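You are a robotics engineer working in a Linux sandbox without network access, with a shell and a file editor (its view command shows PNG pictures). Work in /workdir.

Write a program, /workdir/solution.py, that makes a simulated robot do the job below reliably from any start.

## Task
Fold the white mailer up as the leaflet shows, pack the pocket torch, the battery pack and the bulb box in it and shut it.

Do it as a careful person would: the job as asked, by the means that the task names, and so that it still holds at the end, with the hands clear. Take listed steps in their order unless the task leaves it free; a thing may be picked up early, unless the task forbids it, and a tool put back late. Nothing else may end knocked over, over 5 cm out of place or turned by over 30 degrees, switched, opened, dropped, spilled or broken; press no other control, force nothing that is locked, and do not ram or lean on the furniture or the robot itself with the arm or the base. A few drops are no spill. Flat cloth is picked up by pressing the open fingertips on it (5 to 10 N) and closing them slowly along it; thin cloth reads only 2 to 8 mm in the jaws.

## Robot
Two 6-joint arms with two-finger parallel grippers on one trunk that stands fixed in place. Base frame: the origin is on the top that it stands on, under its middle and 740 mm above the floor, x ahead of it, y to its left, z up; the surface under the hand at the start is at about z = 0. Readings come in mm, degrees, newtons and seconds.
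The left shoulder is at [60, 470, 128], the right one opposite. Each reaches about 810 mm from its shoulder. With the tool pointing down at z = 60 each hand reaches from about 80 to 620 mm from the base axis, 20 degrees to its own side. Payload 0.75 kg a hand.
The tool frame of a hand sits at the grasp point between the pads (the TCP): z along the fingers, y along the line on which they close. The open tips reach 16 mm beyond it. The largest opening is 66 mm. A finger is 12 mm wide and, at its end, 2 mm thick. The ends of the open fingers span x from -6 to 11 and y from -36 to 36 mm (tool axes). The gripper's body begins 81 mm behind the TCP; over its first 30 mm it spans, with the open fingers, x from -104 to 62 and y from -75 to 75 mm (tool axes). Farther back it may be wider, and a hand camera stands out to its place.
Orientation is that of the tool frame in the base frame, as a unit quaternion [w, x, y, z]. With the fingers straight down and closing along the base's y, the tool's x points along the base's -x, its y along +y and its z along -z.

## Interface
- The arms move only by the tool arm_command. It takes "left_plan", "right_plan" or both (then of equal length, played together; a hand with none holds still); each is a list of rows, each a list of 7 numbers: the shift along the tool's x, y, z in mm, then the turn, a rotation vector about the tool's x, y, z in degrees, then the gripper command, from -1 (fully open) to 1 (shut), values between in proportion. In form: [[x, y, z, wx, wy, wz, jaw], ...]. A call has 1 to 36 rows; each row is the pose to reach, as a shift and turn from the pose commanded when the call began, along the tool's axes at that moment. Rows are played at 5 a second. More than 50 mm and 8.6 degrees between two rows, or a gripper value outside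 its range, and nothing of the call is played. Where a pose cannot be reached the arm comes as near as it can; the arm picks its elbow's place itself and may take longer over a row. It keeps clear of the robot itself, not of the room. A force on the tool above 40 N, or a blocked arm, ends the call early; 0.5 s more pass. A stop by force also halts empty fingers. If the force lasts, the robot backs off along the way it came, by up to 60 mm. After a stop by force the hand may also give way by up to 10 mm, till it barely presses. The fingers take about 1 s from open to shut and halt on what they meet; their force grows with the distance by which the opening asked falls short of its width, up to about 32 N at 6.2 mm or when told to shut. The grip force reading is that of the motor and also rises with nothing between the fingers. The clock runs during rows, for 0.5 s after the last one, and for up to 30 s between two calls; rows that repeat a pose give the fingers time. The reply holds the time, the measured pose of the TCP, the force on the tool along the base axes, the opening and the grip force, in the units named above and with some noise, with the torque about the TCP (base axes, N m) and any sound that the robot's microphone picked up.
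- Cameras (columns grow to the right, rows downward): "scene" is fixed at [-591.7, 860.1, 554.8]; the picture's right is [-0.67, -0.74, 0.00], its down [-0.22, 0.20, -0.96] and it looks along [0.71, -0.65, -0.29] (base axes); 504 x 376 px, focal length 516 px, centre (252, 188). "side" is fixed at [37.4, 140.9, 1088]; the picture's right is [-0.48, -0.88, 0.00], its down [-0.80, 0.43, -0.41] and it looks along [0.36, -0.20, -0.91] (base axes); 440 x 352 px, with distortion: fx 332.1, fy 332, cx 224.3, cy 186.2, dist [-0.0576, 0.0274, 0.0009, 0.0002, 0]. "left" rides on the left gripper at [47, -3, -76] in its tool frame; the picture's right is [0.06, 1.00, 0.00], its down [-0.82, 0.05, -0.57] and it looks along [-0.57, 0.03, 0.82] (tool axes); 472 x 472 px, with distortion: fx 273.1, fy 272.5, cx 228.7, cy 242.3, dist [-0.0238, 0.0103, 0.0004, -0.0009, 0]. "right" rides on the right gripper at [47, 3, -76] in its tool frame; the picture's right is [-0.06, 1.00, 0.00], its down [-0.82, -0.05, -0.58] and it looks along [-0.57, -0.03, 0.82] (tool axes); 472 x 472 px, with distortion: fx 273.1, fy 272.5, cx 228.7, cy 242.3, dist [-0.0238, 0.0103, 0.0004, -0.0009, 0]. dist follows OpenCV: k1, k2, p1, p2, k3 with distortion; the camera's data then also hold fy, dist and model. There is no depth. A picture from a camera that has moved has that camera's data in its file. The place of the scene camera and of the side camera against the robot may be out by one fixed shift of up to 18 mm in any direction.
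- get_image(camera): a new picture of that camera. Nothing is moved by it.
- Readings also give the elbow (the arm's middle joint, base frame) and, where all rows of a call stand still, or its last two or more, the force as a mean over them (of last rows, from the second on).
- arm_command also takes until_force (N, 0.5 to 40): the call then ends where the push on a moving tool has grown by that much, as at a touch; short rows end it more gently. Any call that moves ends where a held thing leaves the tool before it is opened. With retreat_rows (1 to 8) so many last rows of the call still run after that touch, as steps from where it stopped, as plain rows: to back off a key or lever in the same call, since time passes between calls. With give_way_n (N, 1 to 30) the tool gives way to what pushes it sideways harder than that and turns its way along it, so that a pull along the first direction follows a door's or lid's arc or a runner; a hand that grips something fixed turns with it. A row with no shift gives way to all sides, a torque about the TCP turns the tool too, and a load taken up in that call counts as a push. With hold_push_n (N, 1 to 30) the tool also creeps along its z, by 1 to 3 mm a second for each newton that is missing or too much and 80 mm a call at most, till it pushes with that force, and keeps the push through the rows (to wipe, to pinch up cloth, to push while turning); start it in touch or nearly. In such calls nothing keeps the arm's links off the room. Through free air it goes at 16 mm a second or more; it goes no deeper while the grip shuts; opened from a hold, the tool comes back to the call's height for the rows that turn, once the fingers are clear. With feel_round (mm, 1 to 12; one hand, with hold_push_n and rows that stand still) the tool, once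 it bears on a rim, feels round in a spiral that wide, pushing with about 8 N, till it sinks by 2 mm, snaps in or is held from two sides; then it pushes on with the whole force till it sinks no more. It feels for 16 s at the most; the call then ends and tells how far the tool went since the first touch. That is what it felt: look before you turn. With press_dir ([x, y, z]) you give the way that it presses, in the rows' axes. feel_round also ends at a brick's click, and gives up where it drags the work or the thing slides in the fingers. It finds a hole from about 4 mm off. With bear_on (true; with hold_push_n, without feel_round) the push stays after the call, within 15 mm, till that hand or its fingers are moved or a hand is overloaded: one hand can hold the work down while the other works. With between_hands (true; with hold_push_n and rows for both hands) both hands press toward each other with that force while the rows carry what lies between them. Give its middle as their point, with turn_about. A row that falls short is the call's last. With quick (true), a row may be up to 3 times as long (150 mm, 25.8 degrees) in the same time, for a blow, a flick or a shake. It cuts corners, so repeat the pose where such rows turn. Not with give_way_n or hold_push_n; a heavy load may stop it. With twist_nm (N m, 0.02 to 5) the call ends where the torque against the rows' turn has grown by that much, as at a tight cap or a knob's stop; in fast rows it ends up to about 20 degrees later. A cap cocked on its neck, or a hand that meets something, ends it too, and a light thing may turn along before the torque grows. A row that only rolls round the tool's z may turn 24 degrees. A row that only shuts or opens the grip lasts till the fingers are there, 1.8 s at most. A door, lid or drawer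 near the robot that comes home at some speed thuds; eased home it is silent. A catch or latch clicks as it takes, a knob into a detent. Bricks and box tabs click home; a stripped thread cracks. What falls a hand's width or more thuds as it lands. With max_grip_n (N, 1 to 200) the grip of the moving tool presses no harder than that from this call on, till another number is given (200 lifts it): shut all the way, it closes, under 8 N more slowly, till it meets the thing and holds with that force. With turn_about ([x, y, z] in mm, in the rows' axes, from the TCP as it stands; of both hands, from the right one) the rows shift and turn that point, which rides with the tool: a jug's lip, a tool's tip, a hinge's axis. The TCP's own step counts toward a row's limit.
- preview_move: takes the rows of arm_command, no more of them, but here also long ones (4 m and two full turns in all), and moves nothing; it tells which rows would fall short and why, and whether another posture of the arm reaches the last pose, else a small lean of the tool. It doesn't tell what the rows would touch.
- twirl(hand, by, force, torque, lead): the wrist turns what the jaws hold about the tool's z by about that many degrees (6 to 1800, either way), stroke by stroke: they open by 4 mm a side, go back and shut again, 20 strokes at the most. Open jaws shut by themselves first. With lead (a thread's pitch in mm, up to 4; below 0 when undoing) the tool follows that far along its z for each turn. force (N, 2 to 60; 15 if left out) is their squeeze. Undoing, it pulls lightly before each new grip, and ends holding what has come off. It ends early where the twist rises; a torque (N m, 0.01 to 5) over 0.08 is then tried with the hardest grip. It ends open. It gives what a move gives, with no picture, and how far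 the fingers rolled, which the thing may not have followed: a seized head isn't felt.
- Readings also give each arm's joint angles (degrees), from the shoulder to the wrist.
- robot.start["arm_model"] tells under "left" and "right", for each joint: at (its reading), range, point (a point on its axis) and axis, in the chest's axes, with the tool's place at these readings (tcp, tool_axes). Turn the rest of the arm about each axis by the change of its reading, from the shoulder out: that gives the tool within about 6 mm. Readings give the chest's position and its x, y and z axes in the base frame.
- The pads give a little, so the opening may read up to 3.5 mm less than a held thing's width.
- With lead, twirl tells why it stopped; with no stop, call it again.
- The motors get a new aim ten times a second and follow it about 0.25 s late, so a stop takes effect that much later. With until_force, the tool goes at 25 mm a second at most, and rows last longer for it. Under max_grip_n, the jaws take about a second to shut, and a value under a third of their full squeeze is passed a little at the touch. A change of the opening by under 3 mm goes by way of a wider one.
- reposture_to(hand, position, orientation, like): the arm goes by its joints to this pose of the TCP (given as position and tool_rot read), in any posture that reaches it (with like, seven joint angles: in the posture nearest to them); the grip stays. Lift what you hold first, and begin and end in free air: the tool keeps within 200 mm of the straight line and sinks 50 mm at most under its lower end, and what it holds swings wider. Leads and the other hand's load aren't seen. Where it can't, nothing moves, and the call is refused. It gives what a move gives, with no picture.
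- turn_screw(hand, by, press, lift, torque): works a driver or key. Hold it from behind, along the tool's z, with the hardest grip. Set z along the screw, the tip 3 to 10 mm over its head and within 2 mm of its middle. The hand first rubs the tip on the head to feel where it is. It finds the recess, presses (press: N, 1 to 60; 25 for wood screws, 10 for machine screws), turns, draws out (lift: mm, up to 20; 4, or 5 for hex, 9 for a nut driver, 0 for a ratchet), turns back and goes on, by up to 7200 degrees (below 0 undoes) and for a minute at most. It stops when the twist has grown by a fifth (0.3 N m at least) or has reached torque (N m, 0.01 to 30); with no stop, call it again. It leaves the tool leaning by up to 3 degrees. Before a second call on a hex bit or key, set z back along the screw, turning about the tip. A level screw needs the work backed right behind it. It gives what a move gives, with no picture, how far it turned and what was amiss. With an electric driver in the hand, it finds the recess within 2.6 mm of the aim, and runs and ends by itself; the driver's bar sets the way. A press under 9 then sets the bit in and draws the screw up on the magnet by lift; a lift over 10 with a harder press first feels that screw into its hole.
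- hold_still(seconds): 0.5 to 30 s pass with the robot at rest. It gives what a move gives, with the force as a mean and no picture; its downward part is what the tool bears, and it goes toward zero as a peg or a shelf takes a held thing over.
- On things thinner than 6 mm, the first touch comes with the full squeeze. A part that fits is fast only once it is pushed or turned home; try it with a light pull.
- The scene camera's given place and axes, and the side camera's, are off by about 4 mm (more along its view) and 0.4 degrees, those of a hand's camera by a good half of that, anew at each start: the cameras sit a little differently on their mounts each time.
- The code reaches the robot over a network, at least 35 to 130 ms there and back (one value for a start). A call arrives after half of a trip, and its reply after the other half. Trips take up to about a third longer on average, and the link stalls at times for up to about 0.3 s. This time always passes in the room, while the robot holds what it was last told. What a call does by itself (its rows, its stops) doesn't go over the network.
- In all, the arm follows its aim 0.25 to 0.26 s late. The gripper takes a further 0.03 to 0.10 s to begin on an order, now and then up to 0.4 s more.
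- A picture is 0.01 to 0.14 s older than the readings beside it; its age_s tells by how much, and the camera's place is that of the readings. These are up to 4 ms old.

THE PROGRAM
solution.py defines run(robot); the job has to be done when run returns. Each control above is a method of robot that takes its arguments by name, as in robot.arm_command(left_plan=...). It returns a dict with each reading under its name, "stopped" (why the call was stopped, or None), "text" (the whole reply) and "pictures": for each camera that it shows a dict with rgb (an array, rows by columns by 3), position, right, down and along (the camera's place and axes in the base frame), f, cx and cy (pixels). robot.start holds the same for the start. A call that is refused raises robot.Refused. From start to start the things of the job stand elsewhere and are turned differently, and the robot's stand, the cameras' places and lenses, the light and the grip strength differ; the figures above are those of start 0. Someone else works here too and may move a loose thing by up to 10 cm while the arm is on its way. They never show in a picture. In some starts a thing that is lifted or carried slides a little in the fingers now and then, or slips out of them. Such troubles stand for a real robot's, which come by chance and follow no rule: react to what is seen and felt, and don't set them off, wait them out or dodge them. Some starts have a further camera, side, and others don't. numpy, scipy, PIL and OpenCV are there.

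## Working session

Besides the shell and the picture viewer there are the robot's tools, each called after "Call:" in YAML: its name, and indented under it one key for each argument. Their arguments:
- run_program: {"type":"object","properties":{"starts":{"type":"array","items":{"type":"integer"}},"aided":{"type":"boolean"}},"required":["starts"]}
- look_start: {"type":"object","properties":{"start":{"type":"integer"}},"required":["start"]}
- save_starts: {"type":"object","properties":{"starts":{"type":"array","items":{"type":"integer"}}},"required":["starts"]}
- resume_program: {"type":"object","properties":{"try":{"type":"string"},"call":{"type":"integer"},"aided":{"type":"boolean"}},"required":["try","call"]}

Start 0 reads:
clock: 0.0
left_position: [394.5, 471.2, 201.8]
left_tool_rot: [-0.01, 0.0, 1.0, 0.0]
left_ft_force: [0.0, -0.2, 0.3]
left_torque: [0.01, 0.0, 0.02]
left_width: 66.0
left_gripper_force: 0.1
left_joint angles: [-0.2, -3.7, 0.0, 99.4, 0.0, 85.5, -0.2]
left_elbow: [100.3, 470.7, 433.2]
right_position: [289.9, -302.2, 302.3]
right_tool_rot: [-0.008, -0.001, 1.0, -0.006]
right_ft_force: [-0.4, -0.5, -0.2]
right_torque: [-0.04, -0.01, 0.04]
right_width: 66.1
right_gripper_force: 0.0
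right_joint angles: [36.2, -11.9, 0.0, 88.8, 0.0, 104.3, 36.0]
right_elbow: [55.7, -471.3, 435.1]
chest position: [-0.0, -0.1, 128.1]
chest axes: [[1.0, 0.0, 0.0], [0.0, 1.0, 0.0], [0.0, 0.0, 1.0]]
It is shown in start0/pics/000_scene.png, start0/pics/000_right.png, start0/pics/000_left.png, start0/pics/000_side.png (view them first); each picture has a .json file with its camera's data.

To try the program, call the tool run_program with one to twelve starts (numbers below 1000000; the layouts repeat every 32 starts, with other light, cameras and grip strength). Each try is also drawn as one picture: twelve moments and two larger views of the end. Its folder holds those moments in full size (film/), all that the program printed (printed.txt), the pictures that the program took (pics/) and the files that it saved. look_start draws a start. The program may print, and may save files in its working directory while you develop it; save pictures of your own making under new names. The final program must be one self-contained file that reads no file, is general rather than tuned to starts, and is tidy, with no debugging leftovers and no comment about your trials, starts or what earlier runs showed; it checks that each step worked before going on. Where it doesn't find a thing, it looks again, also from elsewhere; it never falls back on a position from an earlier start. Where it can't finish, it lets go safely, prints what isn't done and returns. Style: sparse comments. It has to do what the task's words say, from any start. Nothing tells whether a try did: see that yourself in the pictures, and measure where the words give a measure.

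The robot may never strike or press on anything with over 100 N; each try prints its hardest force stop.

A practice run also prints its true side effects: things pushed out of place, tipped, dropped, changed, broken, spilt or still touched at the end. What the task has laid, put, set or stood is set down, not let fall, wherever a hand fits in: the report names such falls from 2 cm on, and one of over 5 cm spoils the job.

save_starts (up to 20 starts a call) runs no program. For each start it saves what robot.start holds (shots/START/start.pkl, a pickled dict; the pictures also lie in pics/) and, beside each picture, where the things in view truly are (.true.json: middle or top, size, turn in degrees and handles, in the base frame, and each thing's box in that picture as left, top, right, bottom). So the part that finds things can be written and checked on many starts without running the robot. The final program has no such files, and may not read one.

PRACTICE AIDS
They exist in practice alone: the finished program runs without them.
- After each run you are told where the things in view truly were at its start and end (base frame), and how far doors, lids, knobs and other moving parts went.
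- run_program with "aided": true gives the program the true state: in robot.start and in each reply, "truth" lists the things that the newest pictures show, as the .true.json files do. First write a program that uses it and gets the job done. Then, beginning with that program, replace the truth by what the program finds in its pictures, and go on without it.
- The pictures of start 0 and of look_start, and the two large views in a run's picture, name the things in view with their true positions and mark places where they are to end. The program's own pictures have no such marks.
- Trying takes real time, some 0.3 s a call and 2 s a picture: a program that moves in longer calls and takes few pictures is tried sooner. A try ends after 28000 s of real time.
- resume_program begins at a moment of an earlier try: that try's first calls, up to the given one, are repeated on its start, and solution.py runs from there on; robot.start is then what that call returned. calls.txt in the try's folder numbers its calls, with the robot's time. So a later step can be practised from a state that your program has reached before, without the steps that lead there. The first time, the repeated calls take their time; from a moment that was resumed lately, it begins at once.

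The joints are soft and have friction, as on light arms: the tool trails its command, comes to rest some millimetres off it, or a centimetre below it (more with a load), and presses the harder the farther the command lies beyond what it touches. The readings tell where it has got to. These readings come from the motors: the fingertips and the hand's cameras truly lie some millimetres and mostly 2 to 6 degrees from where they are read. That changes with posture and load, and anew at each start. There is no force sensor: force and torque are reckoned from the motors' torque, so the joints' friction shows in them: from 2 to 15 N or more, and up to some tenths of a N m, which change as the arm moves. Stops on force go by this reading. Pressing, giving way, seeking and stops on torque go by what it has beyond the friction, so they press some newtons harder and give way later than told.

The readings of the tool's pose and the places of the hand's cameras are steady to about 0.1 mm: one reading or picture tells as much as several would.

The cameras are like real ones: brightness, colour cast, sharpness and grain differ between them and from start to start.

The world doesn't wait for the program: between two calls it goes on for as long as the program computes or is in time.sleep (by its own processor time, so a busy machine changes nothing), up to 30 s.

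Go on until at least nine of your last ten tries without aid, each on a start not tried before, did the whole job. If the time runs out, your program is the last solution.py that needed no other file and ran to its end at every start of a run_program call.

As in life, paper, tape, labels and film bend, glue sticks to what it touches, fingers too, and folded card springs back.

```bash
cd /workdir; ls -laR . | head -50; cat start0/pics/*.json; nproc; free -g; python3 -c "import numpy, scipy, cv2, PIL; print(numpy.__version__, scipy.__version__, cv2.__version__, PIL.__version__)"; python3 --version; pip list 2>/dev/null
```

```text
.:
total 16
drwxr-xr-x  4 agent agent 4096 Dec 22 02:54 .
drwxr-xr-x 22 root  root  4096 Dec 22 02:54 ..
drwxr-xr-x  2 agent agent 4096 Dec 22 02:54 pics
drwxr-xr-x  3 agent agent 4096 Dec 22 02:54 start0

./pics:
total 8
drwxr-xr-x 2 agent agent 4096 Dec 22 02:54 .
drwxr-xr-x 4 agent agent 4096 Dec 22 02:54 ..

./start0:
total 12
drwxr-xr-x 3 agent agent 4096 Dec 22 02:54 .
drwxr-xr-x 4 agent agent 4096 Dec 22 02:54 ..
drwxr-xr-x 2 agent agent 4096 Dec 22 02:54 pics

./start0/pics:
total 1040
drwxr-xr-x 2 agent agent   4096 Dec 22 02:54 .
drwxr-xr-x 3 agent agent   4096 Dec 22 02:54 ..
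-rw-r--r-- 1 agent agent    275 Jan  1  1970 000_left.json
-rw-r--r-- 1 agent agent 286766 Jan  1  1970 000_left.png
-rw-r--r-- 1 agent agent    276 Jan  1  1970 000_right.json
-rw-r--r-- 1 agent agent 253322 Jan  1  1970 000_right.png
-rw-r--r-- 1 agent agent    196 Jan  1  1970 000_scene.json
-rw-r--r-- 1 agent agent 262308 Jan  1  1970 000_scene.png
-rw-r--r-- 1 agent agent    272 Jan  1  1970 000_side.json
-rw-r--r-- 1 agent agent 226603 Jan  1  1970 000_side.png
{"position": [349.3, 467.9, 278.4], "right": [-0.0614, 0.9981, -0.0002], "down": [0.8278, 0.0511, 0.5587], "along": [0.5576, 0.0342, -0.8293], "f": 273.1, "cx": 228.7, "cy": 242.3, "fy": 272.5, "dist": [-0.0238, 0.0103, 0.0004, -0.0009, 0], "model": "radial", "age_s": 0.029}{"position": [243.4, -298.8, 378.0], "right": [0.0565, 0.9984, -0.0135], "down": [0.8257, -0.0392, 0.5628], "along": [0.5612, -0.043, -0.8266], "f": 273.1, "cx": 228.7, "cy": 242.3, "fy": 272.5, "dist": [-0.0238, 0.0103, 0.0004, -0.0009, 0], "model": "radial", "age_s": 0.031}{"position": [-591.7, 860.1, 554.8], "right": [-0.6746, -0.7382, 0.0], "down": [-0.2157, 0.1971, -0.9564], "along": [0.706, -0.6451, -0.2922], "f": 516.5, "cx": 252.0, "cy": 188.0, "age_s": 0.103}{"position": [37.4, 140.9, 1088.0], "right": [-0.4761, -0.8794, 0.0], "down": [-0.8017, 0.434, -0.411], "along": [0.3614, -0.1957, -0.9116], "f": 332.1, "cx": 224.3, "cy": 186.2, "fy": 332.0, "dist": [-0.0576, 0.0274, 0.0009, 0.0002, 0], "model": "radial", "age_s": 0.089}2
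               total        used        free      shared  buff/cache   available
Mem:               3           0           3           0           0           3
Swap:              0           0           0
2.3.5 1.16.1 4.12.0 12.3.0
Python 3.13.15
```

View /workdir/start0/pics/000_scene.png

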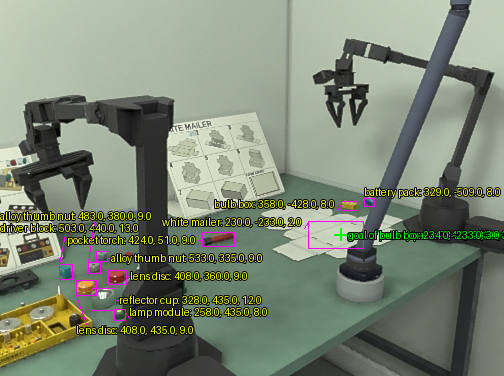

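View /workdir/start0/pics/000_right.png

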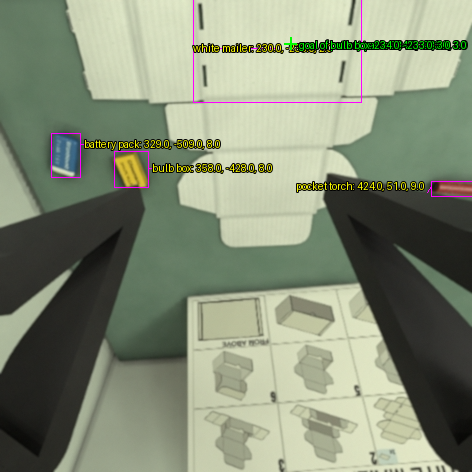

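View /workdir/start0/pics/000_left.png

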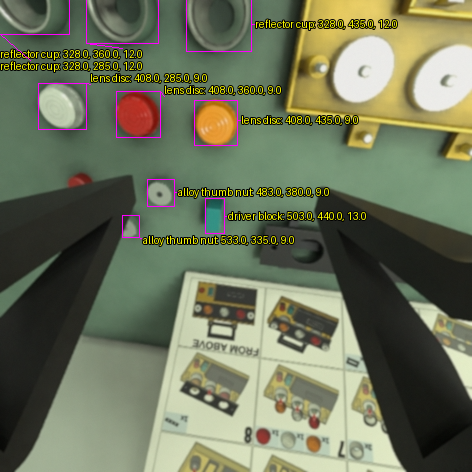

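View /workdir/start0/pics/000_side.png

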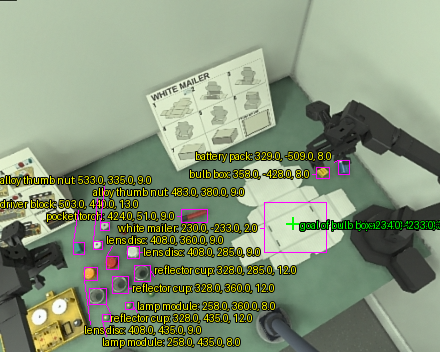

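Call:
save_starts:
  starts: [0,1,2,3,4,5,6,7,8,9,10,11,12,13,14,15]

```text
shots/0: start.pkl, pics/000_scene.true.json, pics/000_right.true.json, pics/000_left.true.json, pics/000_side.true.json
shots/1: start.pkl, pics/000_scene.true.json, pics/000_right.true.json, pics/000_left.true.json, pics/000_side.true.json
shots/2: start.pkl, pics/000_scene.true.json, pics/000_right.true.json, pics/000_left.true.json, pics/000_side.true.json
shots/3: start.pkl, pics/000_scene.true.json, pics/000_right.true.json, pics/000_left.true.json, pics/000_side.true.json
shots/4: start.pkl, pics/000_scene.true.json, pics/000_right.true.json, pics/000_left.true.json, pics/000_side.true.json
shots/5: start.pkl, pics/000_scene.true.json, pics/000_right.true.json, pics/000_left.true.json, pics/000_side.true.json
shots/6: start.pkl, pics/000_scene.true.json, pics/000_right.true.json, pics/000_left.true.json, pics/000_side.true.json
shots/7: start.pkl, pics/000_scene.true.json, pics/000_right.true.json, pics/000_left.true.json, pics/000_side.true.json
shots/8: start.pkl, pics/000_scene.true.json, pics/000_right.true.json, pics/000_left.true.json, pics/000_side.true.json
shots/9: start.pkl, pics/000_scene.true.json, pics/000_right.true.json, pics/000_left.true.json, pics/000_side.true.json
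shots/10: start.pkl, pics/000_scene.true.json, pics/000_right.true.json, pics/000_left.true.json, pics/000_side.true.json
shots/11: start.pkl, pics/000_scene.true.json, pics/000_right.true.json, pics/000_left.true.json, pics/000_side.true.json
shots/12: start.pkl, pics/000_scene.true.json, pics/000_right.true.json, pics/000_left.true.json, pics/000_side.true.json
shots/13: start.pkl, pics/000_scene.true.json, pics/000_right.true.json, pics/000_left.true.json, pics/000_side.true.json
shots/14: start.pkl, pics/000_scene.true.json, pics/000_right.true.json, pics/000_left.true.json, pics/000_side.true.json
shots/15: start.pkl, pics/000_scene.true.json, pics/000_right.true.json, pics/000_left.true.json, pics/000_side.true.json
```

Call:
save_starts:
  starts: [16,17,18,19,20,21,22,23,24,25,26,27,28,29,30,31]

```text
shots/16: start.pkl, pics/000_scene.true.json, pics/000_right.true.json, pics/000_left.true.json, pics/000_side.true.json
shots/17: start.pkl, pics/000_scene.true.json, pics/000_right.true.json, pics/000_left.true.json, pics/000_side.true.json
shots/18: start.pkl, pics/000_scene.true.json, pics/000_right.true.json, pics/000_left.true.json, pics/000_side.true.json
shots/19: start.pkl, pics/000_scene.true.json, pics/000_right.true.json, pics/000_left.true.json, pics/000_side.true.json
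shots/20: start.pkl, pics/000_scene.true.json, pics/000_right.true.json, pics/000_left.true.json, pics/000_side.true.json
shots/21: start.pkl, pics/000_scene.true.json, pics/000_right.true.json, pics/000_left.true.json, pics/000_side.true.json
shots/22: start.pkl, pics/000_scene.true.json, pics/000_right.true.json, pics/000_left.true.json, pics/000_side.true.json
shots/23: start.pkl, pics/000_scene.true.json, pics/000_right.true.json, pics/000_left.true.json, pics/000_side.true.json
shots/24: start.pkl, pics/000_scene.true.json, pics/000_right.true.json, pics/000_left.true.json, pics/000_side.true.json
shots/25: start.pkl, pics/000_scene.true.json, pics/000_right.true.json, pics/000_left.true.json, pics/000_side.true.json
shots/26: start.pkl, pics/000_scene.true.json, pics/000_right.true.json, pics/000_left.true.json, pics/000_side.true.json
shots/27: start.pkl, pics/000_scene.true.json, pics/000_right.true.json, pics/000_left.true.json, pics/000_side.true.json
shots/28: start.pkl, pics/000_scene.true.json, pics/000_right.true.json, pics/000_left.true.json, pics/000_side.true.json
shots/29: start.pkl, pics/000_scene.true.json, pics/000_right.true.json, pics/000_left.true.json, pics/000_side.true.json
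shots/30: start.pkl, pics/000_scene.true.json, pics/000_right.true.json, pics/000_left.true.json, pics/000_side.true.json
shots/31: start.pkl, pics/000_scene.true.json, pics/000_right.true.json, pics/000_left.true.json, pics/000_side.true.json
```

```bash
cd /workdir; ls -R shots/0; cat shots/0/pics/000_side.true.json; echo; python3 -c "
import pickle
d=pickle.load(open('shots/0/start.pkl','rb'))
for k,v in d.items():
    if k=='pictures':
        for c,p in v.items():
            print(c,{a:(b if a!='rgb' else b.shape) for a,b in p.items()})
    else: print(k,':',v)
"
```

```text
shots/0:
pics
start.pkl

shots/0/pics:
000_left.json
000_left.png
000_left.true.json
000_right.json
000_right.png
000_right.true.json
000_scene.json
000_scene.png
000_scene.true.json
000_side.json
000_side.png
000_side.true.json
{"time_s": 0.0, "things": [{"name": "white mailer", "centre": [230.0, -233.0, 2.0], "size": [176.0, 105.0, 3.0], "yaw": -92.0, "tilt": 0, "foot_top_z": [0.0, 3.0], "box": [264, 202, 326, 252]}, {"name": "pocket torch", "centre": [424.0, 51.0, 9.0], "size": [90.0, 21.0, 18.0], "yaw": 81.0, "tilt": 1, "foot_top_z": [-1.0, 18.0], "box": [181, 209, 207, 222]}, {"name": "white mailer inside", "top": [234.0, -233.0, 3.0], "size": [132.0, 78.0], "yaw": -92.0}, {"name": "battery pack", "centre": [329.0, -509.0, 8.0], "size": [52.0, 30.0, 16.0], "yaw": -26.0, "tilt": 0, "foot_top_z": [0.0, 16.0], "box": [338, 160, 349, 174]}, {"name": "bulb box", "centre": [358.0, -428.0, 8.0], "size": [45.0, 26.0, 16.0], "yaw": 8.0, "tilt": 0, "foot_top_z": [0.0, 16.0], "box": [316, 167, 329, 178]}, {"name": "lens disc", "centre": [408.0, 435.0, 9.0], "size": [40.0, 40.0, 17.0], "yaw": -90.0, "tilt": 0, "foot_top_z": [0.0, 17.0], "box": [84, 267, 97, 280]}, {"name": "reflector cup", "centre":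 [328.0, 435.0, 12.0], "size": [46.0, 46.0, 24.0], "yaw": -90.0, "tilt": 0, "foot_top_z": [0.0, 24.0], "box": [89, 288, 106, 304]}, {"name": "driver block", "centre": [503.0, 440.0, 13.0], "size": [16.0, 30.0, 26.0], "yaw": -90.0, "tilt": 0, "foot_top_z": [0.0, 26.0], "box": [73, 242, 84, 254]}, {"name": "lens disc", "centre": [408.0, 360.0, 9.0], "size": [40.0, 40.0, 17.0], "yaw": -90.0, "tilt": 0, "foot_top_z": [0.0, 17.0], "box": [106, 256, 118, 269]}, {"name": "alloy thumb nut", "centre": [483.0, 380.0, 9.0], "size": [26.0, 26.0, 18.0], "yaw": 90.0, "tilt": 0, "foot_top_z": [0.0, 18.0], "box": [93, 241, 102, 249]}, {"name": "reflector cup", "centre": [328.0, 360.0, 12.0], "size": [46.0, 46.0, 24.0], "yaw": -90.0, "tilt": 0, "foot_top_z": [0.0, 24.0], "box": [112, 276, 128, 293]}, {"name": "lamp module", "centre": [258.0, 435.0, 8.0], "size": [20.0, 20.0, 15.0], "yaw": -90.0, "tilt": 0, "foot_top_z": [0.0, 15.0], "box": [102, 314, 110, 321]}, {"name": "lamp module", "centre": [258.0, 360.0, 8.0], "size": [20.0, 20.0, 15.0], "yaw": -90.0, "tilt": 0, "foot_top_z": [0.0, 15.0], "box": [125, 302, 133, 309]}, {"name": "lens disc", "centre": [408.0, 285.0, 9.0], "size": [40.0, 40.0, 17.0], "yaw": -90.0, "tilt": 0, "foot_top_z": [0.0, 17.0], "box": [127, 246, 139, 258]}, {"name": "alloy thumb nut", "centre": [533.0, 335.0, 9.0], "size": [26.0, 26.0, 18.0], "yaw": 90.0, "tilt": 0, "foot_top_z": [0.0, 18.0], "box": [100, 222, 109, 230]}, {"name": "reflector cup", "centre": [328.0, 285.0, 12.0], "size": [46.0, 46.0, 24.0], "yaw": -90.0, "tilt": 0, "foot_top_z": [0.0, 24.0], "box": [134, 265, 150, 281]}]}
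stopped : None
text : clock: 0.0
left_position: [394.5, 471.2, 201.8]
left_tool_rot: [-0.01, 0.0, 1.0, 0.0]
left_ft_force: [0.0, -0.2, 0.3]
left_torque: [0.01, 0.0, 0.02]
left_width: 66.0
left_gripper_force: 0.1
left_joint angles: [-0.2, -3.7, 0.0, 99.4, 0.0, 85.5, -0.2]
left_elbow: [100.3, 470.7, 433.2]
right_position: [289.9, -302.2, 302.3]
right_tool_rot: [-0.008, -0.001, 1.0, -0.006]
right_ft_force: [-0.4, -0.5, -0.2]
right_torque: [-0.04, -0.01, 0.04]
right_width: 66.1
right_gripper_force: 0.0
right_joint angles: [36.2, -11.9, 0.0, 88.8, 0.0, 104.3, 36.0]
right_elbow: [55.7, -471.3, 435.1]
chest position: [-0.0, -0.1, 128.1]
chest axes: [[1.0, 0.0, 0.0], [0.0, 1.0, 0.0], [0.0, 0.0, 1.0]]
clock : 0.0
left_position : [394.5, 471.2, 201.8]
left_tool_rot : [-0.01, 0.0, 1.0, 0.0]
left_ft_force : [0.0, -0.2, 0.3]
left_torque : [0.01, 0.0, 0.02]
left_width : 66.0
left_gripper_force : 0.1
left_joint angles : [-0.2, -3.7, 0.0, 99.4, 0.0, 85.5, -0.2]
left_elbow : [100.3, 470.7, 433.2]
right_position : [289.9, -302.2, 302.3]
right_tool_rot : [-0.008, -0.001, 1.0, -0.006]
right_ft_force : [-0.4, -0.5, -0.2]
right_torque : [-0.04, -0.01, 0.04]
right_width : 66.1
right_gripper_force : 0.0
right_joint angles : [36.2, -11.9, 0.0, 88.8, 0.0, 104.3, 36.0]
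right_elbow : [55.7, -471.3, 435.1]
chest position : [-0.0, -0.1, 128.1]
chest axes : [[1.0, 0.0, 0.0], [0.0, 1.0, 0.0], [0.0, 0.0, 1.0]]
scene {'position': array([-591.7,  860.1,  554.8]), 'right': array([-0.6746, -0.7382,  0.    ]), 'down': array([-0.2157,  0.1971, -0.9564]), 'along': array([ 0.706 , -0.6451, -0.2922]), 'f': 516.5, 'cx': 252.0, 'cy': 188.0, 'age_s': 0.103, 'rgb': (376, 504, 3)}
right {'position': array([ 243.4, -298.8,  378. ]), 'right': array([ 0.0565,  0.9984, -0.0135]), 'down': array([ 0.8257, -0.0392,  0.5628]), 'along': array([ 0.5612, -0.043 , -0.8266]), 'f': 273.1, 'cx': 228.7, 'cy': 242.3, 'fy': 272.5, 'dist': array([-0.0238,  0.0103,  0.0004, -0.0009,  0.    ]), 'model': 'radial', 'age_s': 0.031, 'rgb': (472, 472, 3)}
left {'position': array([349.3, 467.9, 278.4]), 'right': array([-6.140e-02,  9.981e-01, -2.000e-04]), 'down': array([0.8278, 0.0511, 0.5587]), 'along': array([ 0.5576,  0.0342, -0.8293]), 'f': 273.1, 'cx': 228.7, 'cy': 242.3, 'fy': 272.5, 'dist': array([-0.0238,  0.0103,  0.0004, -0.0009,  0.    ]), 'model': 'radial', 'age_s': 0.029, 'rgb': (472, 472, 3)}
side {'position': array([  37.4,  140.9, 1088. ]), 'right': array([-0.4761, -0.8794,  0.    ]), 'down': array([-0.8017,  0.434 , -0.411 ]), 'along': array([ 0.3614, -0.1957, -0.9116]), 'f': 332.1, 'cx': 224.3, 'cy': 186.2, 'fy': 332.0, 'dist': array([-0.0576,  0.0274,  0.0009,  0.0002,  0.    ]), 'model': 'radial', 'age_s': 0.089, 'rgb': (352, 440, 3)}
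arm_model : {'left': {'at': [-0.2, -3.74, 0.0, 99.44, 0.03, 85.47, -0.22], 'range': [[-175.0, 175.0], [-104.0, 70.0], [0.0, 0.0], [2.0, 178.0], [-175.0, 175.0], [-105.0, 126.0], [-175.0, 175.0]], 'point': [[60.0, 470.0, -48.0], [60.0, 470.0, 0.0], [60.0, 470.0, 0.0], [99.9, 470.1, 303.3], [298.9, 470.8, 283.4], [398.4, 471.2, 273.5], [396.2, 471.1, 168.8]], 'axis': [[0.0, 0.0, -1.0], [-0.0035, 1.0, 0.0], [0.0, 0.0, 0.0], [-0.0035, 1.0, 0.0], [-0.9951, -0.0035, 0.0993], [-0.0036, 1.0, -0.0005], [0.0205, 0.0005, 0.9998]], 'slides': [False, False, False, False, False, False, False], 'tcp': [394.4, 471.1, 73.8], 'tool_axes': [[-0.9998, -0.0005, 0.0197], [-0.0005, 1.0, -0.0005], [-0.0197, -0.0005, -0.9998]]}, 'right': {'at': [36.19, -11.85, 0.0, 88.76, -0.02, 104.26, 36.02], 'range': [[-175.0, 175.0], [-104.0, 70.0], [0.0, 0.0], [2.0, 178.0], [-175.0, 175.0], [-105.0, 126.0], [-175.0, 175.0]], 'point': [[60.0, -470.0, -48.0], [60.0, -470.0, 0.0], [60.0, -470.0, 0.0], [57.3, -472.0, 305.9], [214.5, -356.9, 351.2], [293.1, -299.4, 373.8], [291.4, -300.7, 269.1]], 'axis': [[0.0, 0.0, 1.0], [-0.5905, 0.8071, 0.0], [0.0, 0.0, 0.0], [-0.5905, 0.8071, 0.0], [0.7861, 0.5751, 0.2265], [-0.5904, 0.8071, -0.0003], [-0.0162, -0.0122, -0.9998]], 'slides': [False, False, False, False, False, False, False], 'tcp': [290.0, -301.9, 174.1], 'tool_axes': [[-0.9999, -0.002, 0.0155], [-0.0022, 0.9999, -0.0122], [-0.0154, -0.0122, -0.9998]]}}
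```

```bash
cd /workdir; cat > tbl.py <<'E'
import json,glob,pickle
for s in range(32):
    th={}
    for f in glob.glob(f'shots/{s}/pics/*.true.json'):
        for t in json.load(open(f))['things']:
            th[t['name']]=t
    d=pickle.load(open(f'shots/{s}/start.pkl','rb'))
    o=f'{s:2d} '+''.join(c[0:2]+' ' for c in d['pictures'])
    for n in ['white mailer','white mailer inside','pocket torch','battery pack','bulb box']:
        t=th.get(n)
        if t: o+=f" | {[int(x) for x in t.get('centre',t.get('top'))]} {[int(x) for x in t['size']]} {int(t['yaw'])}"
        else: o+=' | none'
    print(o)
    print('      ',d['left_position'],d['right_position'],d['arm_model']['left']['point'][0],d['arm_model']['right']['point'][0],d['chest position'], sorted(set(th)-{'white mailer','white mailer inside','pocket torch','battery pack','bulb box'}))
E
python3 tbl.py
python3 -c "
from PIL import Image
ims=[Image.open(f'shots/0/pics/000_{c}.png') for c in ['right','side','scene']]
ims[0].resize((1180,1180),Image.LANCZOS).save('pics/a.png')
ims[1].crop((130,30,380,290)).resize((1250,1300),Image.LANCZOS).save('pics/b.png')
ims[2].crop((150,100,420,280)).resize((1350,900),Image.LANCZOS).save('pics/c.png')
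"
```

```text
 0 sc ri le si  | [230, -233, 2] [176, 105, 3] -92 | [234, -233, 3] [132, 78] -92 | [424, 51, 9] [90, 21, 18] 81 | [329, -509, 8] [52, 30, 16] -26 | [358, -428, 8] [45, 26, 16] 8
       [394.5, 471.2, 201.8] [289.9, -302.2, 302.3] [60.0, 470.0, -48.0] [60.0, -470.0, -48.0] [-0.0, -0.1, 128.1] ['alloy thumb nut', 'driver block', 'lamp module', 'lens disc', 'reflector cup']
 1 sc ri le si  | [307, -158, 2] [176, 105, 3] 167 | [306, -162, 3] [132, 78] 167 | [307, 119, 9] [90, 21, 18] 59 | [308, -503, 8] [52, 30, 16] 27 | [391, -470, 8] [45, 26, 16] 40
       [395.9, 468.9, 279.0] [360.5, -441.2, 286.3] [60.0, 470.0, -48.0] [60.0, -470.0, -48.0] [-0.2, 0.0, 128.0] ['alloy thumb nut', 'driver block', 'lens disc', 'reflector cup', 'white mailer left lid wing', 'white mailer lid', 'white mailer tuck flap']
 2 sc ri le si  | [247, -228, 2] [176, 105, 3] -22 | [249, -225, 3] [132, 78] -22 | [390, 185, 9] [90, 21, 18] -54 | [231, -447, 8] [52, 30, 16] 1 | [353, -453, 8] [45, 26, 16] 112
       [287.5, -0.4, 202.5] [353.4, -456.7, 248.4] [60.0, 470.0, -48.0] [60.0, -470.0, -48.0] [0.1, 0.0, 127.9] ['white mailer back wall', 'white mailer left back ear', 'white mailer left lid wing', 'white mailer lid', 'white mailer right back ear', 'white mailer right front ear', 'white mailer right inner wall', 'white mailer right lid wing', 'white mailer right outer wall', 'white mailer right wall top', 'white mailer tuck flap']
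 3 sc ri le si  | [207, -201, 2] [176, 105, 3] -90 | [211, -201, 3] [132, 78] -90 | [383, 174, 9] [90, 21, 18] 20 | [245, -477, 8] [52, 30, 16] 49 | [545, -406, 8] [45, 26, 16] 41
       [394.7, 468.8, 202.4] [327.1, -500.7, 316.8] [60.0, 470.0, -48.0] [60.0, -470.0, -48.0] [-0.0, -0.1, 128.0] ['alloy thumb nut', 'driver block', 'lamp module', 'lens disc', 'reflector cup']
 4 sc ri le si  | [267, -99, 2] [176, 105, 3] 158 | [266, -102, 3] [132, 78] 158 | [302, 99, 9] [90, 21, 18] -64 | [489, -372, 8] [52, 30, 16] 115 | [314, -453, 8] [45, 26, 16] -19
       [394.0, 470.1, 201.8] [367.8, -462.0, 299.8] [60.0, 470.0, -48.0] [60.0, -470.0, -48.0] [0.0, 0.0, 128.2] ['alloy thumb nut', 'driver block', 'lamp module', 'lens disc', 'reflector cup']
 5 sc ri le si  | [331, -125, 2] [176, 105, 3] 117 | [327, -127, 3] [132, 78] 117 | [503, 155, 9] [90, 21, 18] 72 | [312, -394, 8] [52, 30, 16] 18 | [198, -427, 8] [45, 26, 16] 177
       [394.6, 468.6, 202.3] [266.7, -373.8, 303.2] [60.0, 470.0, -48.0] [60.0, -470.0, -48.0] [-0.1, 0.0, 128.1] ['alloy thumb nut', 'driver block', 'lamp module', 'lens disc', 'reflector cup']
 6 sc ri le si  | [283, -142, 2] [176, 105, 3] -79 | [287, -141, 3] [132, 78] -79 | [173, 201, 9] [90, 21, 18] -17 | [424, -415, 8] [52, 30, 16] 139 | [294, -469, 8] [45, 26, 16] 157
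       [394.1, 471.0, 201.7] [338.3, -426.8, 335.9] [60.0, 470.0, -48.0] [60.0, -470.0, -48.0] [-0.2, 0.0, 128.0] ['alloy thumb nut', 'driver block', 'lamp module', 'lens disc', 'reflector cup']
 7 sc ri le si  | [253, -169, 2] [176, 105, 3] -102 | [257, -170, 3] [132, 78] -102 | [201, 99, 9] [90, 21, 18] -114 | [318, -445, 8] [52, 30, 16] 100 | [538, -445, 8] [45, 26, 16] -146
       [394.5, 471.1, 202.2] [313.1, -390.3, 324.4] [60.0, 470.0, -48.0] [60.0, -470.0, -48.0] [0.1, 0.1, 127.9] ['alloy thumb nut', 'driver block', 'lamp module', 'lens disc', 'reflector cup']
 8 sc ri le si  | [242, -116, 2] [176, 105, 3] 39 | [240, -113, 3] [132, 78] 39 | [437, 149, 9] [90, 21, 18] 155 | [192, -331, 8] [52, 30, 16] -56 | [438, -428, 8] [45, 26, 16] -8
       [287.1, 1.7, 202.6] [335.6, -460.5, 265.6] [60.0, 470.0, -48.0] [60.0, -470.0, -48.0] [-0.1, 0.1, 128.0] ['white mailer back wall', 'white mailer front wall', 'white mailer left back ear', 'white mailer lid', 'white mailer right back ear', 'white mailer right front ear', 'white mailer right inner wall', 'white mailer right lid wing', 'white mailer right outer wall', 'white mailer right wall top', 'white mailer tuck flap']
 9 sc ri le si  | [175, -313, 2] [176, 105, 3] -5 | [175, -309, 3] [132, 78] -5 | [318, 93, 9] [90, 21, 18] -18 | [334, -423, 8] [52, 30, 16] -133 | [426, -396, 8] [45, 26, 16] 92
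       [287.3, -2.1, 203.0] [301.5, -335.9, 254.4] [60.0, 470.0, -48.0] [60.0, -470.0, -48.0] [-0.1, -0.1, 128.0] ['mailer leaflet', 'white mailer back wall', 'white mailer front wall', 'white mailer lid', 'white mailer right back ear', 'white mailer right front ear', 'white mailer right inner wall', 'white mailer right lid wing', 'white mailer right outer wall', 'white mailer right wall top', 'white mailer tuck flap']
10 sc ri le si  | [280, -187, 2] [176, 105, 3] -37 | [283, -184, 3] [132, 78] -37 | [350, 129, 9] [90, 21, 18] 81 | [421, -399, 8] [52, 30, 16] 4 | [429, -521, 8] [45, 26, 16] -23
       [286.6, -7.0, 202.4] [293.8, -356.9, 282.2] [60.0, 470.0, -48.0] [60.0, -470.0, -48.0] [-0.1, -0.1, 128.0] ['white mailer back wall', 'white mailer left back ear', 'white mailer left inner wall', 'white mailer left lid wing', 'white mailer left outer wall', 'white mailer left wall top', 'white mailer lid', 'white mailer right back ear', 'white mailer right front ear', 'white mailer right lid wing', 'white mailer tuck flap']
11 sc ri le si  | [250, -264, 2] [176, 105, 3] -43 | [253, -261, 3] [132, 78] -43 | [264, 122, 9] [90, 21, 18] -9 | [428, -514, 8] [52, 30, 16] -76 | [496, -287, 8] [45, 26, 16] 134
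       [286.6, -7.7, 203.1] [307.0, -333.5, 301.7] [60.0, 470.0, -48.0] [60.0, -470.0, -48.0] [-0.1, 0.0, 128.1] ['white mailer back wall', 'white mailer left back ear', 'white mailer left inner wall', 'white mailer left lid wing', 'white mailer left outer wall', 'white mailer left wall top', 'white mailer lid', 'white mailer right front ear', 'white mailer right outer wall', 'white mailer right wall top', 'white mailer tuck flap']
12 sc ri le si  | [260, -274, 2] [176, 105, 3] 102 | [256, -275, 3] [132, 78] 102 | [327, 112, 9] [90, 21, 18] 44 | [484, -382, 8] [52, 30, 16] 121 | [424, -448, 8] [45, 26, 16] 13
       [395.4, 470.2, 244.9] [308.4, -367.5, 252.0] [60.0, 470.0, -48.0] [60.0, -470.0, -48.0] [0.0, 0.1, 127.9] ['alloy thumb nut', 'driver block', 'lens disc', 'reflector cup', 'white mailer left back ear', 'white mailer left front ear', 'white mailer left inner wall', 'white mailer left outer wall', 'white mailer left wall top']
13 sc ri le si  | [256, -268, 2] [176, 105, 3] -32 | [259, -265, 3] [132, 78] -32 | [317, 92, 9] [90, 21, 18] -81 | [223, -475, 8] [52, 30, 16] 175 | [484, -437, 8] [45, 26, 16] 155
       [396.0, 470.3, 275.4] [358.6, -427.2, 281.8] [60.0, 470.0, -48.0] [60.0, -470.0, -48.0] [-0.1, 0.0, 128.0] ['alloy thumb nut', 'driver block', 'lamp module', 'lens disc', 'reflector cup', 'white mailer right front ear', 'white mailer right inner wall', 'white mailer right outer wall', 'white mailer right wall top']
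14 sc ri le si  | [251, -169, 2] [176, 105, 3] -141 | [254, -172, 3] [132, 78] -141 | [318, 127, 9] [90, 21, 18] 62 | [215, -424, 8] [52, 30, 16] 125 | [493, -443, 8] [45, 26, 16] 96
       [287.2, -3.0, 202.7] [324.8, -397.3, 243.9] [60.0, 470.0, -48.0] [60.0, -470.0, -48.0] [0.2, 0.2, 127.9] ['white mailer back wall', 'white mailer front wall', 'white mailer left back ear', 'white mailer left front ear', 'white mailer left inner wall', 'white mailer left outer wall', 'white mailer left wall top', 'white mailer lid', 'white mailer right back ear', 'white mailer right lid wing', 'white mailer tuck flap']
15 sc ri le si  | [230, -99, 2] [176, 105, 3] -92 | [234, -99, 3] [132, 78] -92 | [414, 149, 9] [90, 21, 18] -25 | [416, -280, 8] [52, 30, 16] 153 | [313, -386, 8] [45, 26, 16] 17
       [394.4, 471.5, 222.7] [292.9, -332.9, 228.9] [60.0, 470.0, -48.0] [60.0, -470.0, -48.0] [-0.1, -0.1, 127.8] ['alloy thumb nut', 'driver block', 'lens disc', 'reflector cup', 'white mailer right back ear', 'white mailer right inner wall', 'white mailer right outer wall', 'white mailer right wall top']
16 sc ri le si  | [281, -225, 2] [176, 105, 3] 123 | [277, -227, 3] [132, 78] 123 | [457, 69, 9] [90, 21, 18] -163 | [277, -437, 8] [52, 30, 16] -42 | [340, -510, 8] [45, 26, 16] 70
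       [395.9, 471.3, 283.5] [374.9, -434.0, 290.8] [60.0, 470.0, -48.0] [60.0, -470.0, -48.0] [0.1, -0.2, 127.9] ['alloy thumb nut', 'driver block', 'lamp module', 'lens disc', 'reflector cup', 'white mailer left back ear', 'white mailer left inner wall', 'white mailer left outer wall', 'white mailer left wall top']
17 sc ri le si  | [227, -280, 2] [176, 105, 3] 78 | [223, -279, 3] [132, 78] 78 | [275, 24, 9] [90, 21, 18] 68 | [374, -396, 8] [52, 30, 16] -44 | [372, -492, 8] [45, 26, 16] 60
       [396.5, 470.7, 289.1] [293.8, -429.7, 295.9] [60.0, 470.0, -48.0] [60.0, -470.0, -48.0] [0.1, 0.0, 128.3] ['alloy thumb nut', 'driver block', 'lens disc', 'reflector cup', 'white mailer front wall', 'white mailer left front ear', 'white mailer left inner wall', 'white mailer left outer wall', 'white mailer left wall top', 'work light leaflet']
18 sc ri le si  | [259, -73, 2] [176, 105, 3] 106 | [256, -74, 3] [132, 78] 106 | [386, 130, 9] [90, 21, 18] -5 | [318, -478, 8] [52, 30, 16] 93 | [514, -350, 8] [45, 26, 16] -102
       [395.7, 468.3, 258.0] [345.8, -433.3, 264.9] [60.0, 470.0, -48.0] [60.0, -470.0, -48.0] [-0.0, 0.1, 128.0] ['alloy thumb nut', 'driver block', 'lamp module', 'lens disc', 'reflector cup']
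19 sc ri le si  | [317, -174, 2] [176, 105, 3] 53 | [314, -172, 3] [132, 78] 53 | [292, 118, 9] [90, 21, 18] -129 | [372, -498, 8] [52, 30, 16] 64 | [299, -435, 8] [45, 26, 16] -43
       [394.9, 471.4, 242.0] [281.3, -381.5, 249.4] [60.0, 470.0, -48.0] [60.0, -470.0, -48.0] [-0.1, 0.2, 128.1] ['alloy thumb nut', 'driver block', 'lamp module', 'lens disc', 'reflector cup', 'white mailer left front ear', 'white mailer left inner wall', 'white mailer left outer wall', 'white mailer left wall top']
20 sc ri le si  | [243, -184, 2] [176, 105, 3] 176 | [243, -188, 3] [132, 78] 176 | [257, 221, 9] [90, 21, 18] -165 | [301, -515, 8] [52, 30, 16] -118 | [442, -452, 8] [45, 26, 16] 88
       [396.2, 471.7, 285.9] [277.1, -399.2, 292.4] [60.0, 470.0, -48.0] [60.0, -470.0, -48.0] [0.2, -0.0, 127.9] ['alloy thumb nut', 'driver block', 'lens disc', 'reflector cup', 'white mailer back wall', 'white mailer left lid wing', 'white mailer lid', 'white mailer tuck flap']
21 sc ri le si  | [176, -196, 2] [176, 105, 3] -96 | [180, -196, 3] [132, 78] -96 | [296, 142, 9] [90, 21, 18] -131 | [424, -351, 8] [52, 30, 16] 49 | [308, -428, 8] [45, 26, 16] -13
       [395.0, 469.0, 245.8] [292.3, -343.3, 252.6] [60.0, 470.0, -48.0] [60.0, -470.0, -48.0] [-0.1, -0.1, 128.0] ['alloy thumb nut', 'driver block', 'lens disc', 'reflector cup', 'white mailer right back ear', 'white mailer right lid wing', 'white mailer right outer wall', 'white mailer right wall top']
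22 sc ri le si  | [209, -131, 2] [176, 105, 3] -94 | [213, -131, 3] [132, 78] -94 | [409, 81, 9] [90, 21, 18] 174 | [303, -429, 8] [52, 30, 16] 161 | [581, -428, 8] [45, 26, 16] 178
       [395.1, 470.9, 235.7] [353.4, -442.6, 241.9] [60.0, 470.0, -48.0] [60.0, -470.0, -48.0] [-0.0, -0.0, 127.9] ['alloy thumb nut', 'driver block', 'lamp module', 'lens disc', 'reflector cup']
23 sc ri le si  | [243, -166, 2] [176, 105, 3] -101 | [247, -167, 3] [132, 78] -101 | [459, 106, 9] [90, 21, 18] 136 | [318, -502, 8] [52, 30, 16] 118 | [331, -397, 8] [45, 26, 16] 11
       [394.7, 471.4, 223.4] [299.3, -404.2, 228.7] [60.0, 470.0, -48.0] [60.0, -470.0, -48.0] [-0.0, 0.1, 128.0] ['alloy thumb nut', 'driver block', 'lens disc', 'reflector cup', 'white mailer right back ear', 'white mailer right inner wall', 'white mailer right lid wing', 'white mailer right wall top']
24 sc ri le si  | [432, -150, 2] [176, 105, 3] 98 | [428, -150, 3] [132, 78] 98 | [274, 133, 9] [90, 21, 18] 119 | [527, -466, 8] [52, 30, 16] -116 | [250, -402, 8] [45, 26, 16] -130
       [394.0, 468.8, 201.8] [264.0, -360.5, 326.1] [60.0, 470.0, -48.0] [60.0, -470.0, -48.0] [0.1, -0.0, 128.0] ['alloy thumb nut', 'driver block', 'lamp module', 'lens disc', 'reflector cup', 'switch cap']
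25 sc ri le si  | [177, -226, 2] [176, 105, 3] -64 | [180, -225, 3] [132, 78] -64 | [350, 54, 9] [90, 21, 18] 78 | [272, -500, 8] [52, 30, 16] 88 | [352, -514, 8] [45, 26, 16] 7
       [394.5, 471.7, 202.6] [315.8, -355.3, 302.2] [60.0, 470.0, -48.0] [60.0, -470.0, -48.0] [-0.1, -0.1, 128.1] ['alloy thumb nut', 'driver block', 'lamp module', 'lens disc', 'reflector cup']
26 sc ri le si  | [319, -171, 2] [176, 105, 3] -83 | [323, -170, 3] [132, 78] -83 | [246, 139, 9] [90, 21, 18] -173 | [437, -363, 8] [52, 30, 16] -59 | [536, -498, 8] [45, 26, 16] -103
       [395.1, 469.6, 244.7] [306.5, -368.1, 251.3] [60.0, 470.0, -48.0] [60.0, -470.0, -48.0] [0.0, -0.0, 128.1] ['alloy thumb nut', 'driver block', 'lamp module', 'lens disc', 'reflector cup', 'white mailer right front ear', 'white mailer right inner wall', 'white mailer right outer wall', 'white mailer right wall top']
27 sc ri le si  | [301, -254, 2] [176, 105, 3] 29 | [299, -250, 3] [132, 78] 29 | [382, 63, 9] [90, 21, 18] 65 | [391, -425, 8] [52, 30, 16] 63 | [454, -444, 8] [45, 26, 16] -63
       [286.7, -13.9, 203.5] [307.0, -330.0, 255.7] [60.0, 470.0, -48.0] [60.0, -470.0, -48.0] [0.0, 0.1, 128.0] ['white mailer back wall', 'white mailer front wall', 'white mailer left front ear', 'white mailer left lid wing', 'white mailer left outer wall', 'white mailer left wall top', 'white mailer lid', 'white mailer right back ear', 'white mailer right front ear', 'white mailer right lid wing', 'white mailer tuck flap']
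28 sc ri le si  | [305, -141, 2] [176, 105, 3] 84 | [301, -141, 3] [132, 78] 84 | [304, 148, 9] [90, 21, 18] -122 | [341, -513, 8] [52, 30, 16] -179 | [391, -394, 8] [45, 26, 16] 62
       [396.3, 472.0, 284.9] [316.3, -460.4, 290.3] [60.0, 470.0, -48.0] [60.0, -470.0, -48.0] [0.1, 0.0, 127.9] ['alloy thumb nut', 'driver block', 'lamp module', 'lens disc', 'reflector cup', 'white mailer left inner wall', 'white mailer left wall top']
29 sc ri le si  | [262, -112, 2] [176, 105, 3] 180 | [262, -116, 3] [132, 78] 180 | [382, 66, 9] [90, 21, 18] -145 | [330, -489, 8] [52, 30, 16] -1 | [460, -293, 8] [45, 26, 16] -40
       [394.3, 472.1, 202.2] [343.0, -453.2, 320.4] [60.0, 470.0, -48.0] [60.0, -470.0, -48.0] [-0.0, 0.0, 128.1] ['alloy thumb nut', 'driver block', 'lamp module', 'lens disc', 'reflector cup']
30 sc ri le si  | [230, -198, 2] [176, 105, 3] -81 | [234, -197, 3] [132, 78] -81 | [428, 126, 9] [90, 21, 18] 65 | [427, -380, 8] [52, 30, 16] -157 | [498, -505, 8] [45, 26, 16] -7
       [286.9, -7.2, 201.9] [282.1, -416.2, 314.4] [60.0, 470.0, -48.0] [60.0, -470.0, -48.0] [0.1, -0.1, 127.9] ['white mailer back wall', 'white mailer front wall', 'white mailer left back ear', 'white mailer left front ear', 'white mailer left inner wall', 'white mailer left lid wing', 'white mailer left outer wall', 'white mailer left wall top', 'white mailer lid', 'white mailer right inner wall', 'white mailer tuck flap']
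31 sc ri le si  | [239, -272, 2] [176, 105, 3] 79 | [235, -271, 3] [132, 78] 79 | [338, 85, 9] [90, 21, 18] 165 | [475, -352, 8] [52, 30, 16] 18 | [319, -499, 8] [45, 26, 16] 66
       [394.2, 471.9, 201.6] [337.4, -380.4, 315.1] [60.0, 470.0, -48.0] [60.0, -470.0, -48.0] [-0.1, -0.0, 128.1] ['alloy thumb nut', 'driver block', 'lamp module', 'lens disc', 'reflector cup']
```

View /workdir/pics/b.png

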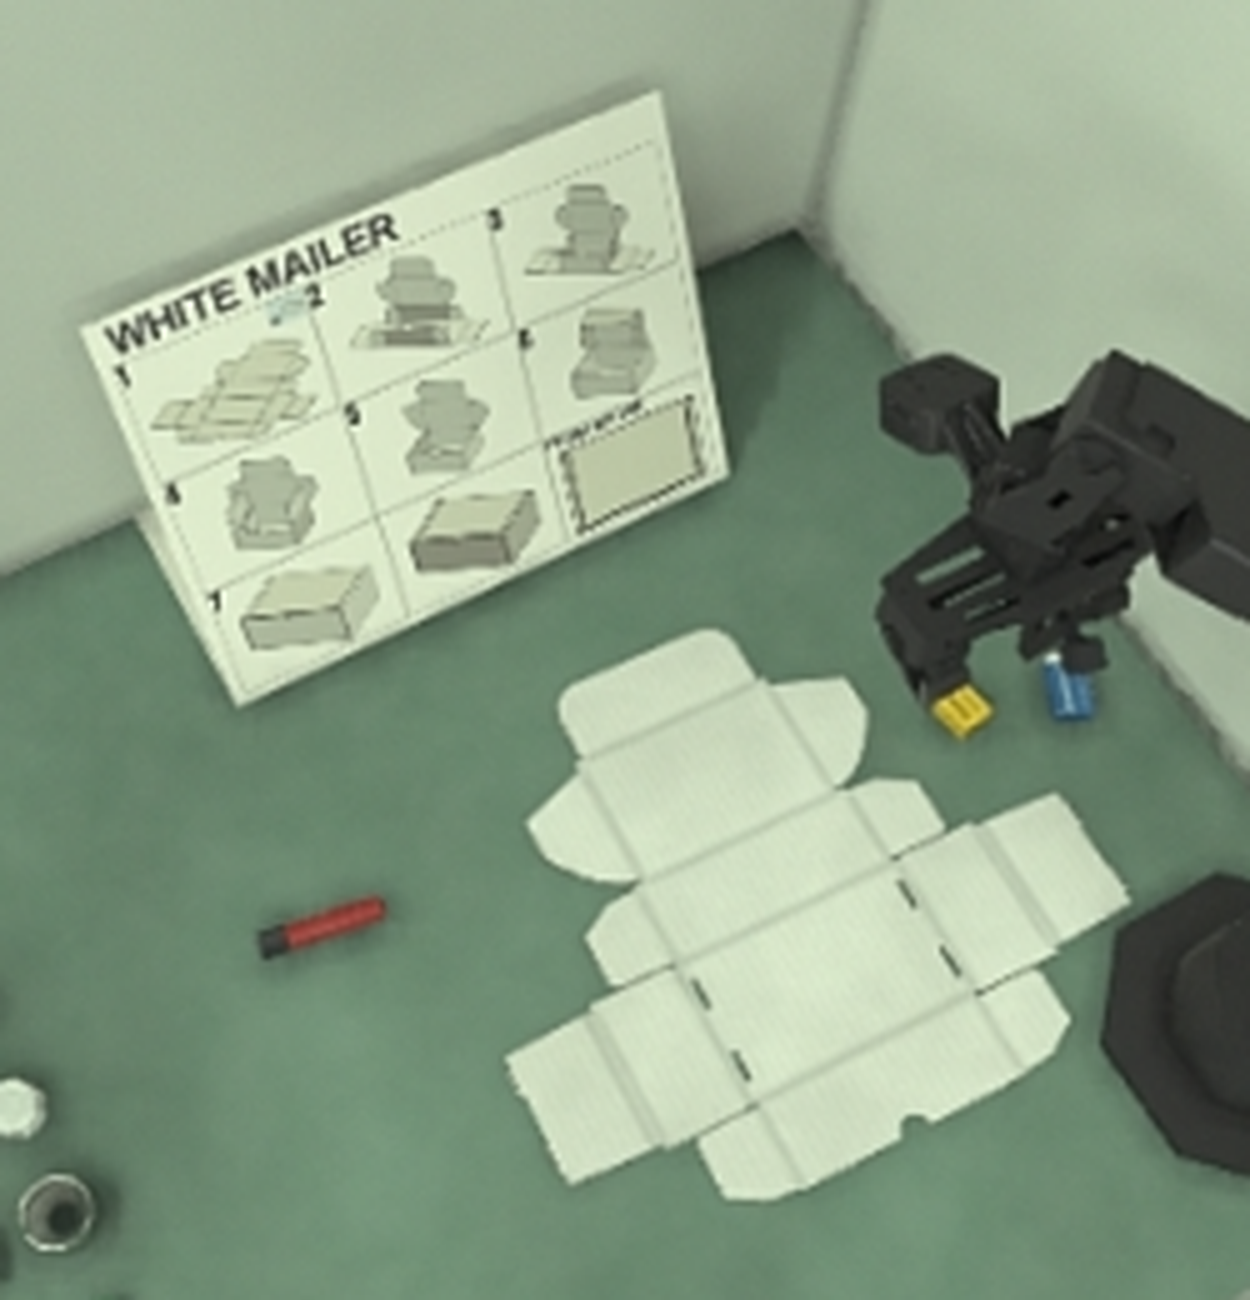

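```bash
cd /workdir; python3 -c "
from PIL import Image, ImageDraw
for k in range(2):
    W=Image.new('RGB',(440*4,352*4))
    for i in range(16):
        s=k*16+i
        im=Image.open(f'shots/{s}/pics/000_side.png').convert('RGB'); ImageDraw.Draw(im).text((4,4),str(s),fill=(255,0,0),font_size=24)
        W.paste(im,((i%4)*440,(i//4)*352))
    W.save(f'pics/side{k}.png')
"
```

```text
(no output)
```

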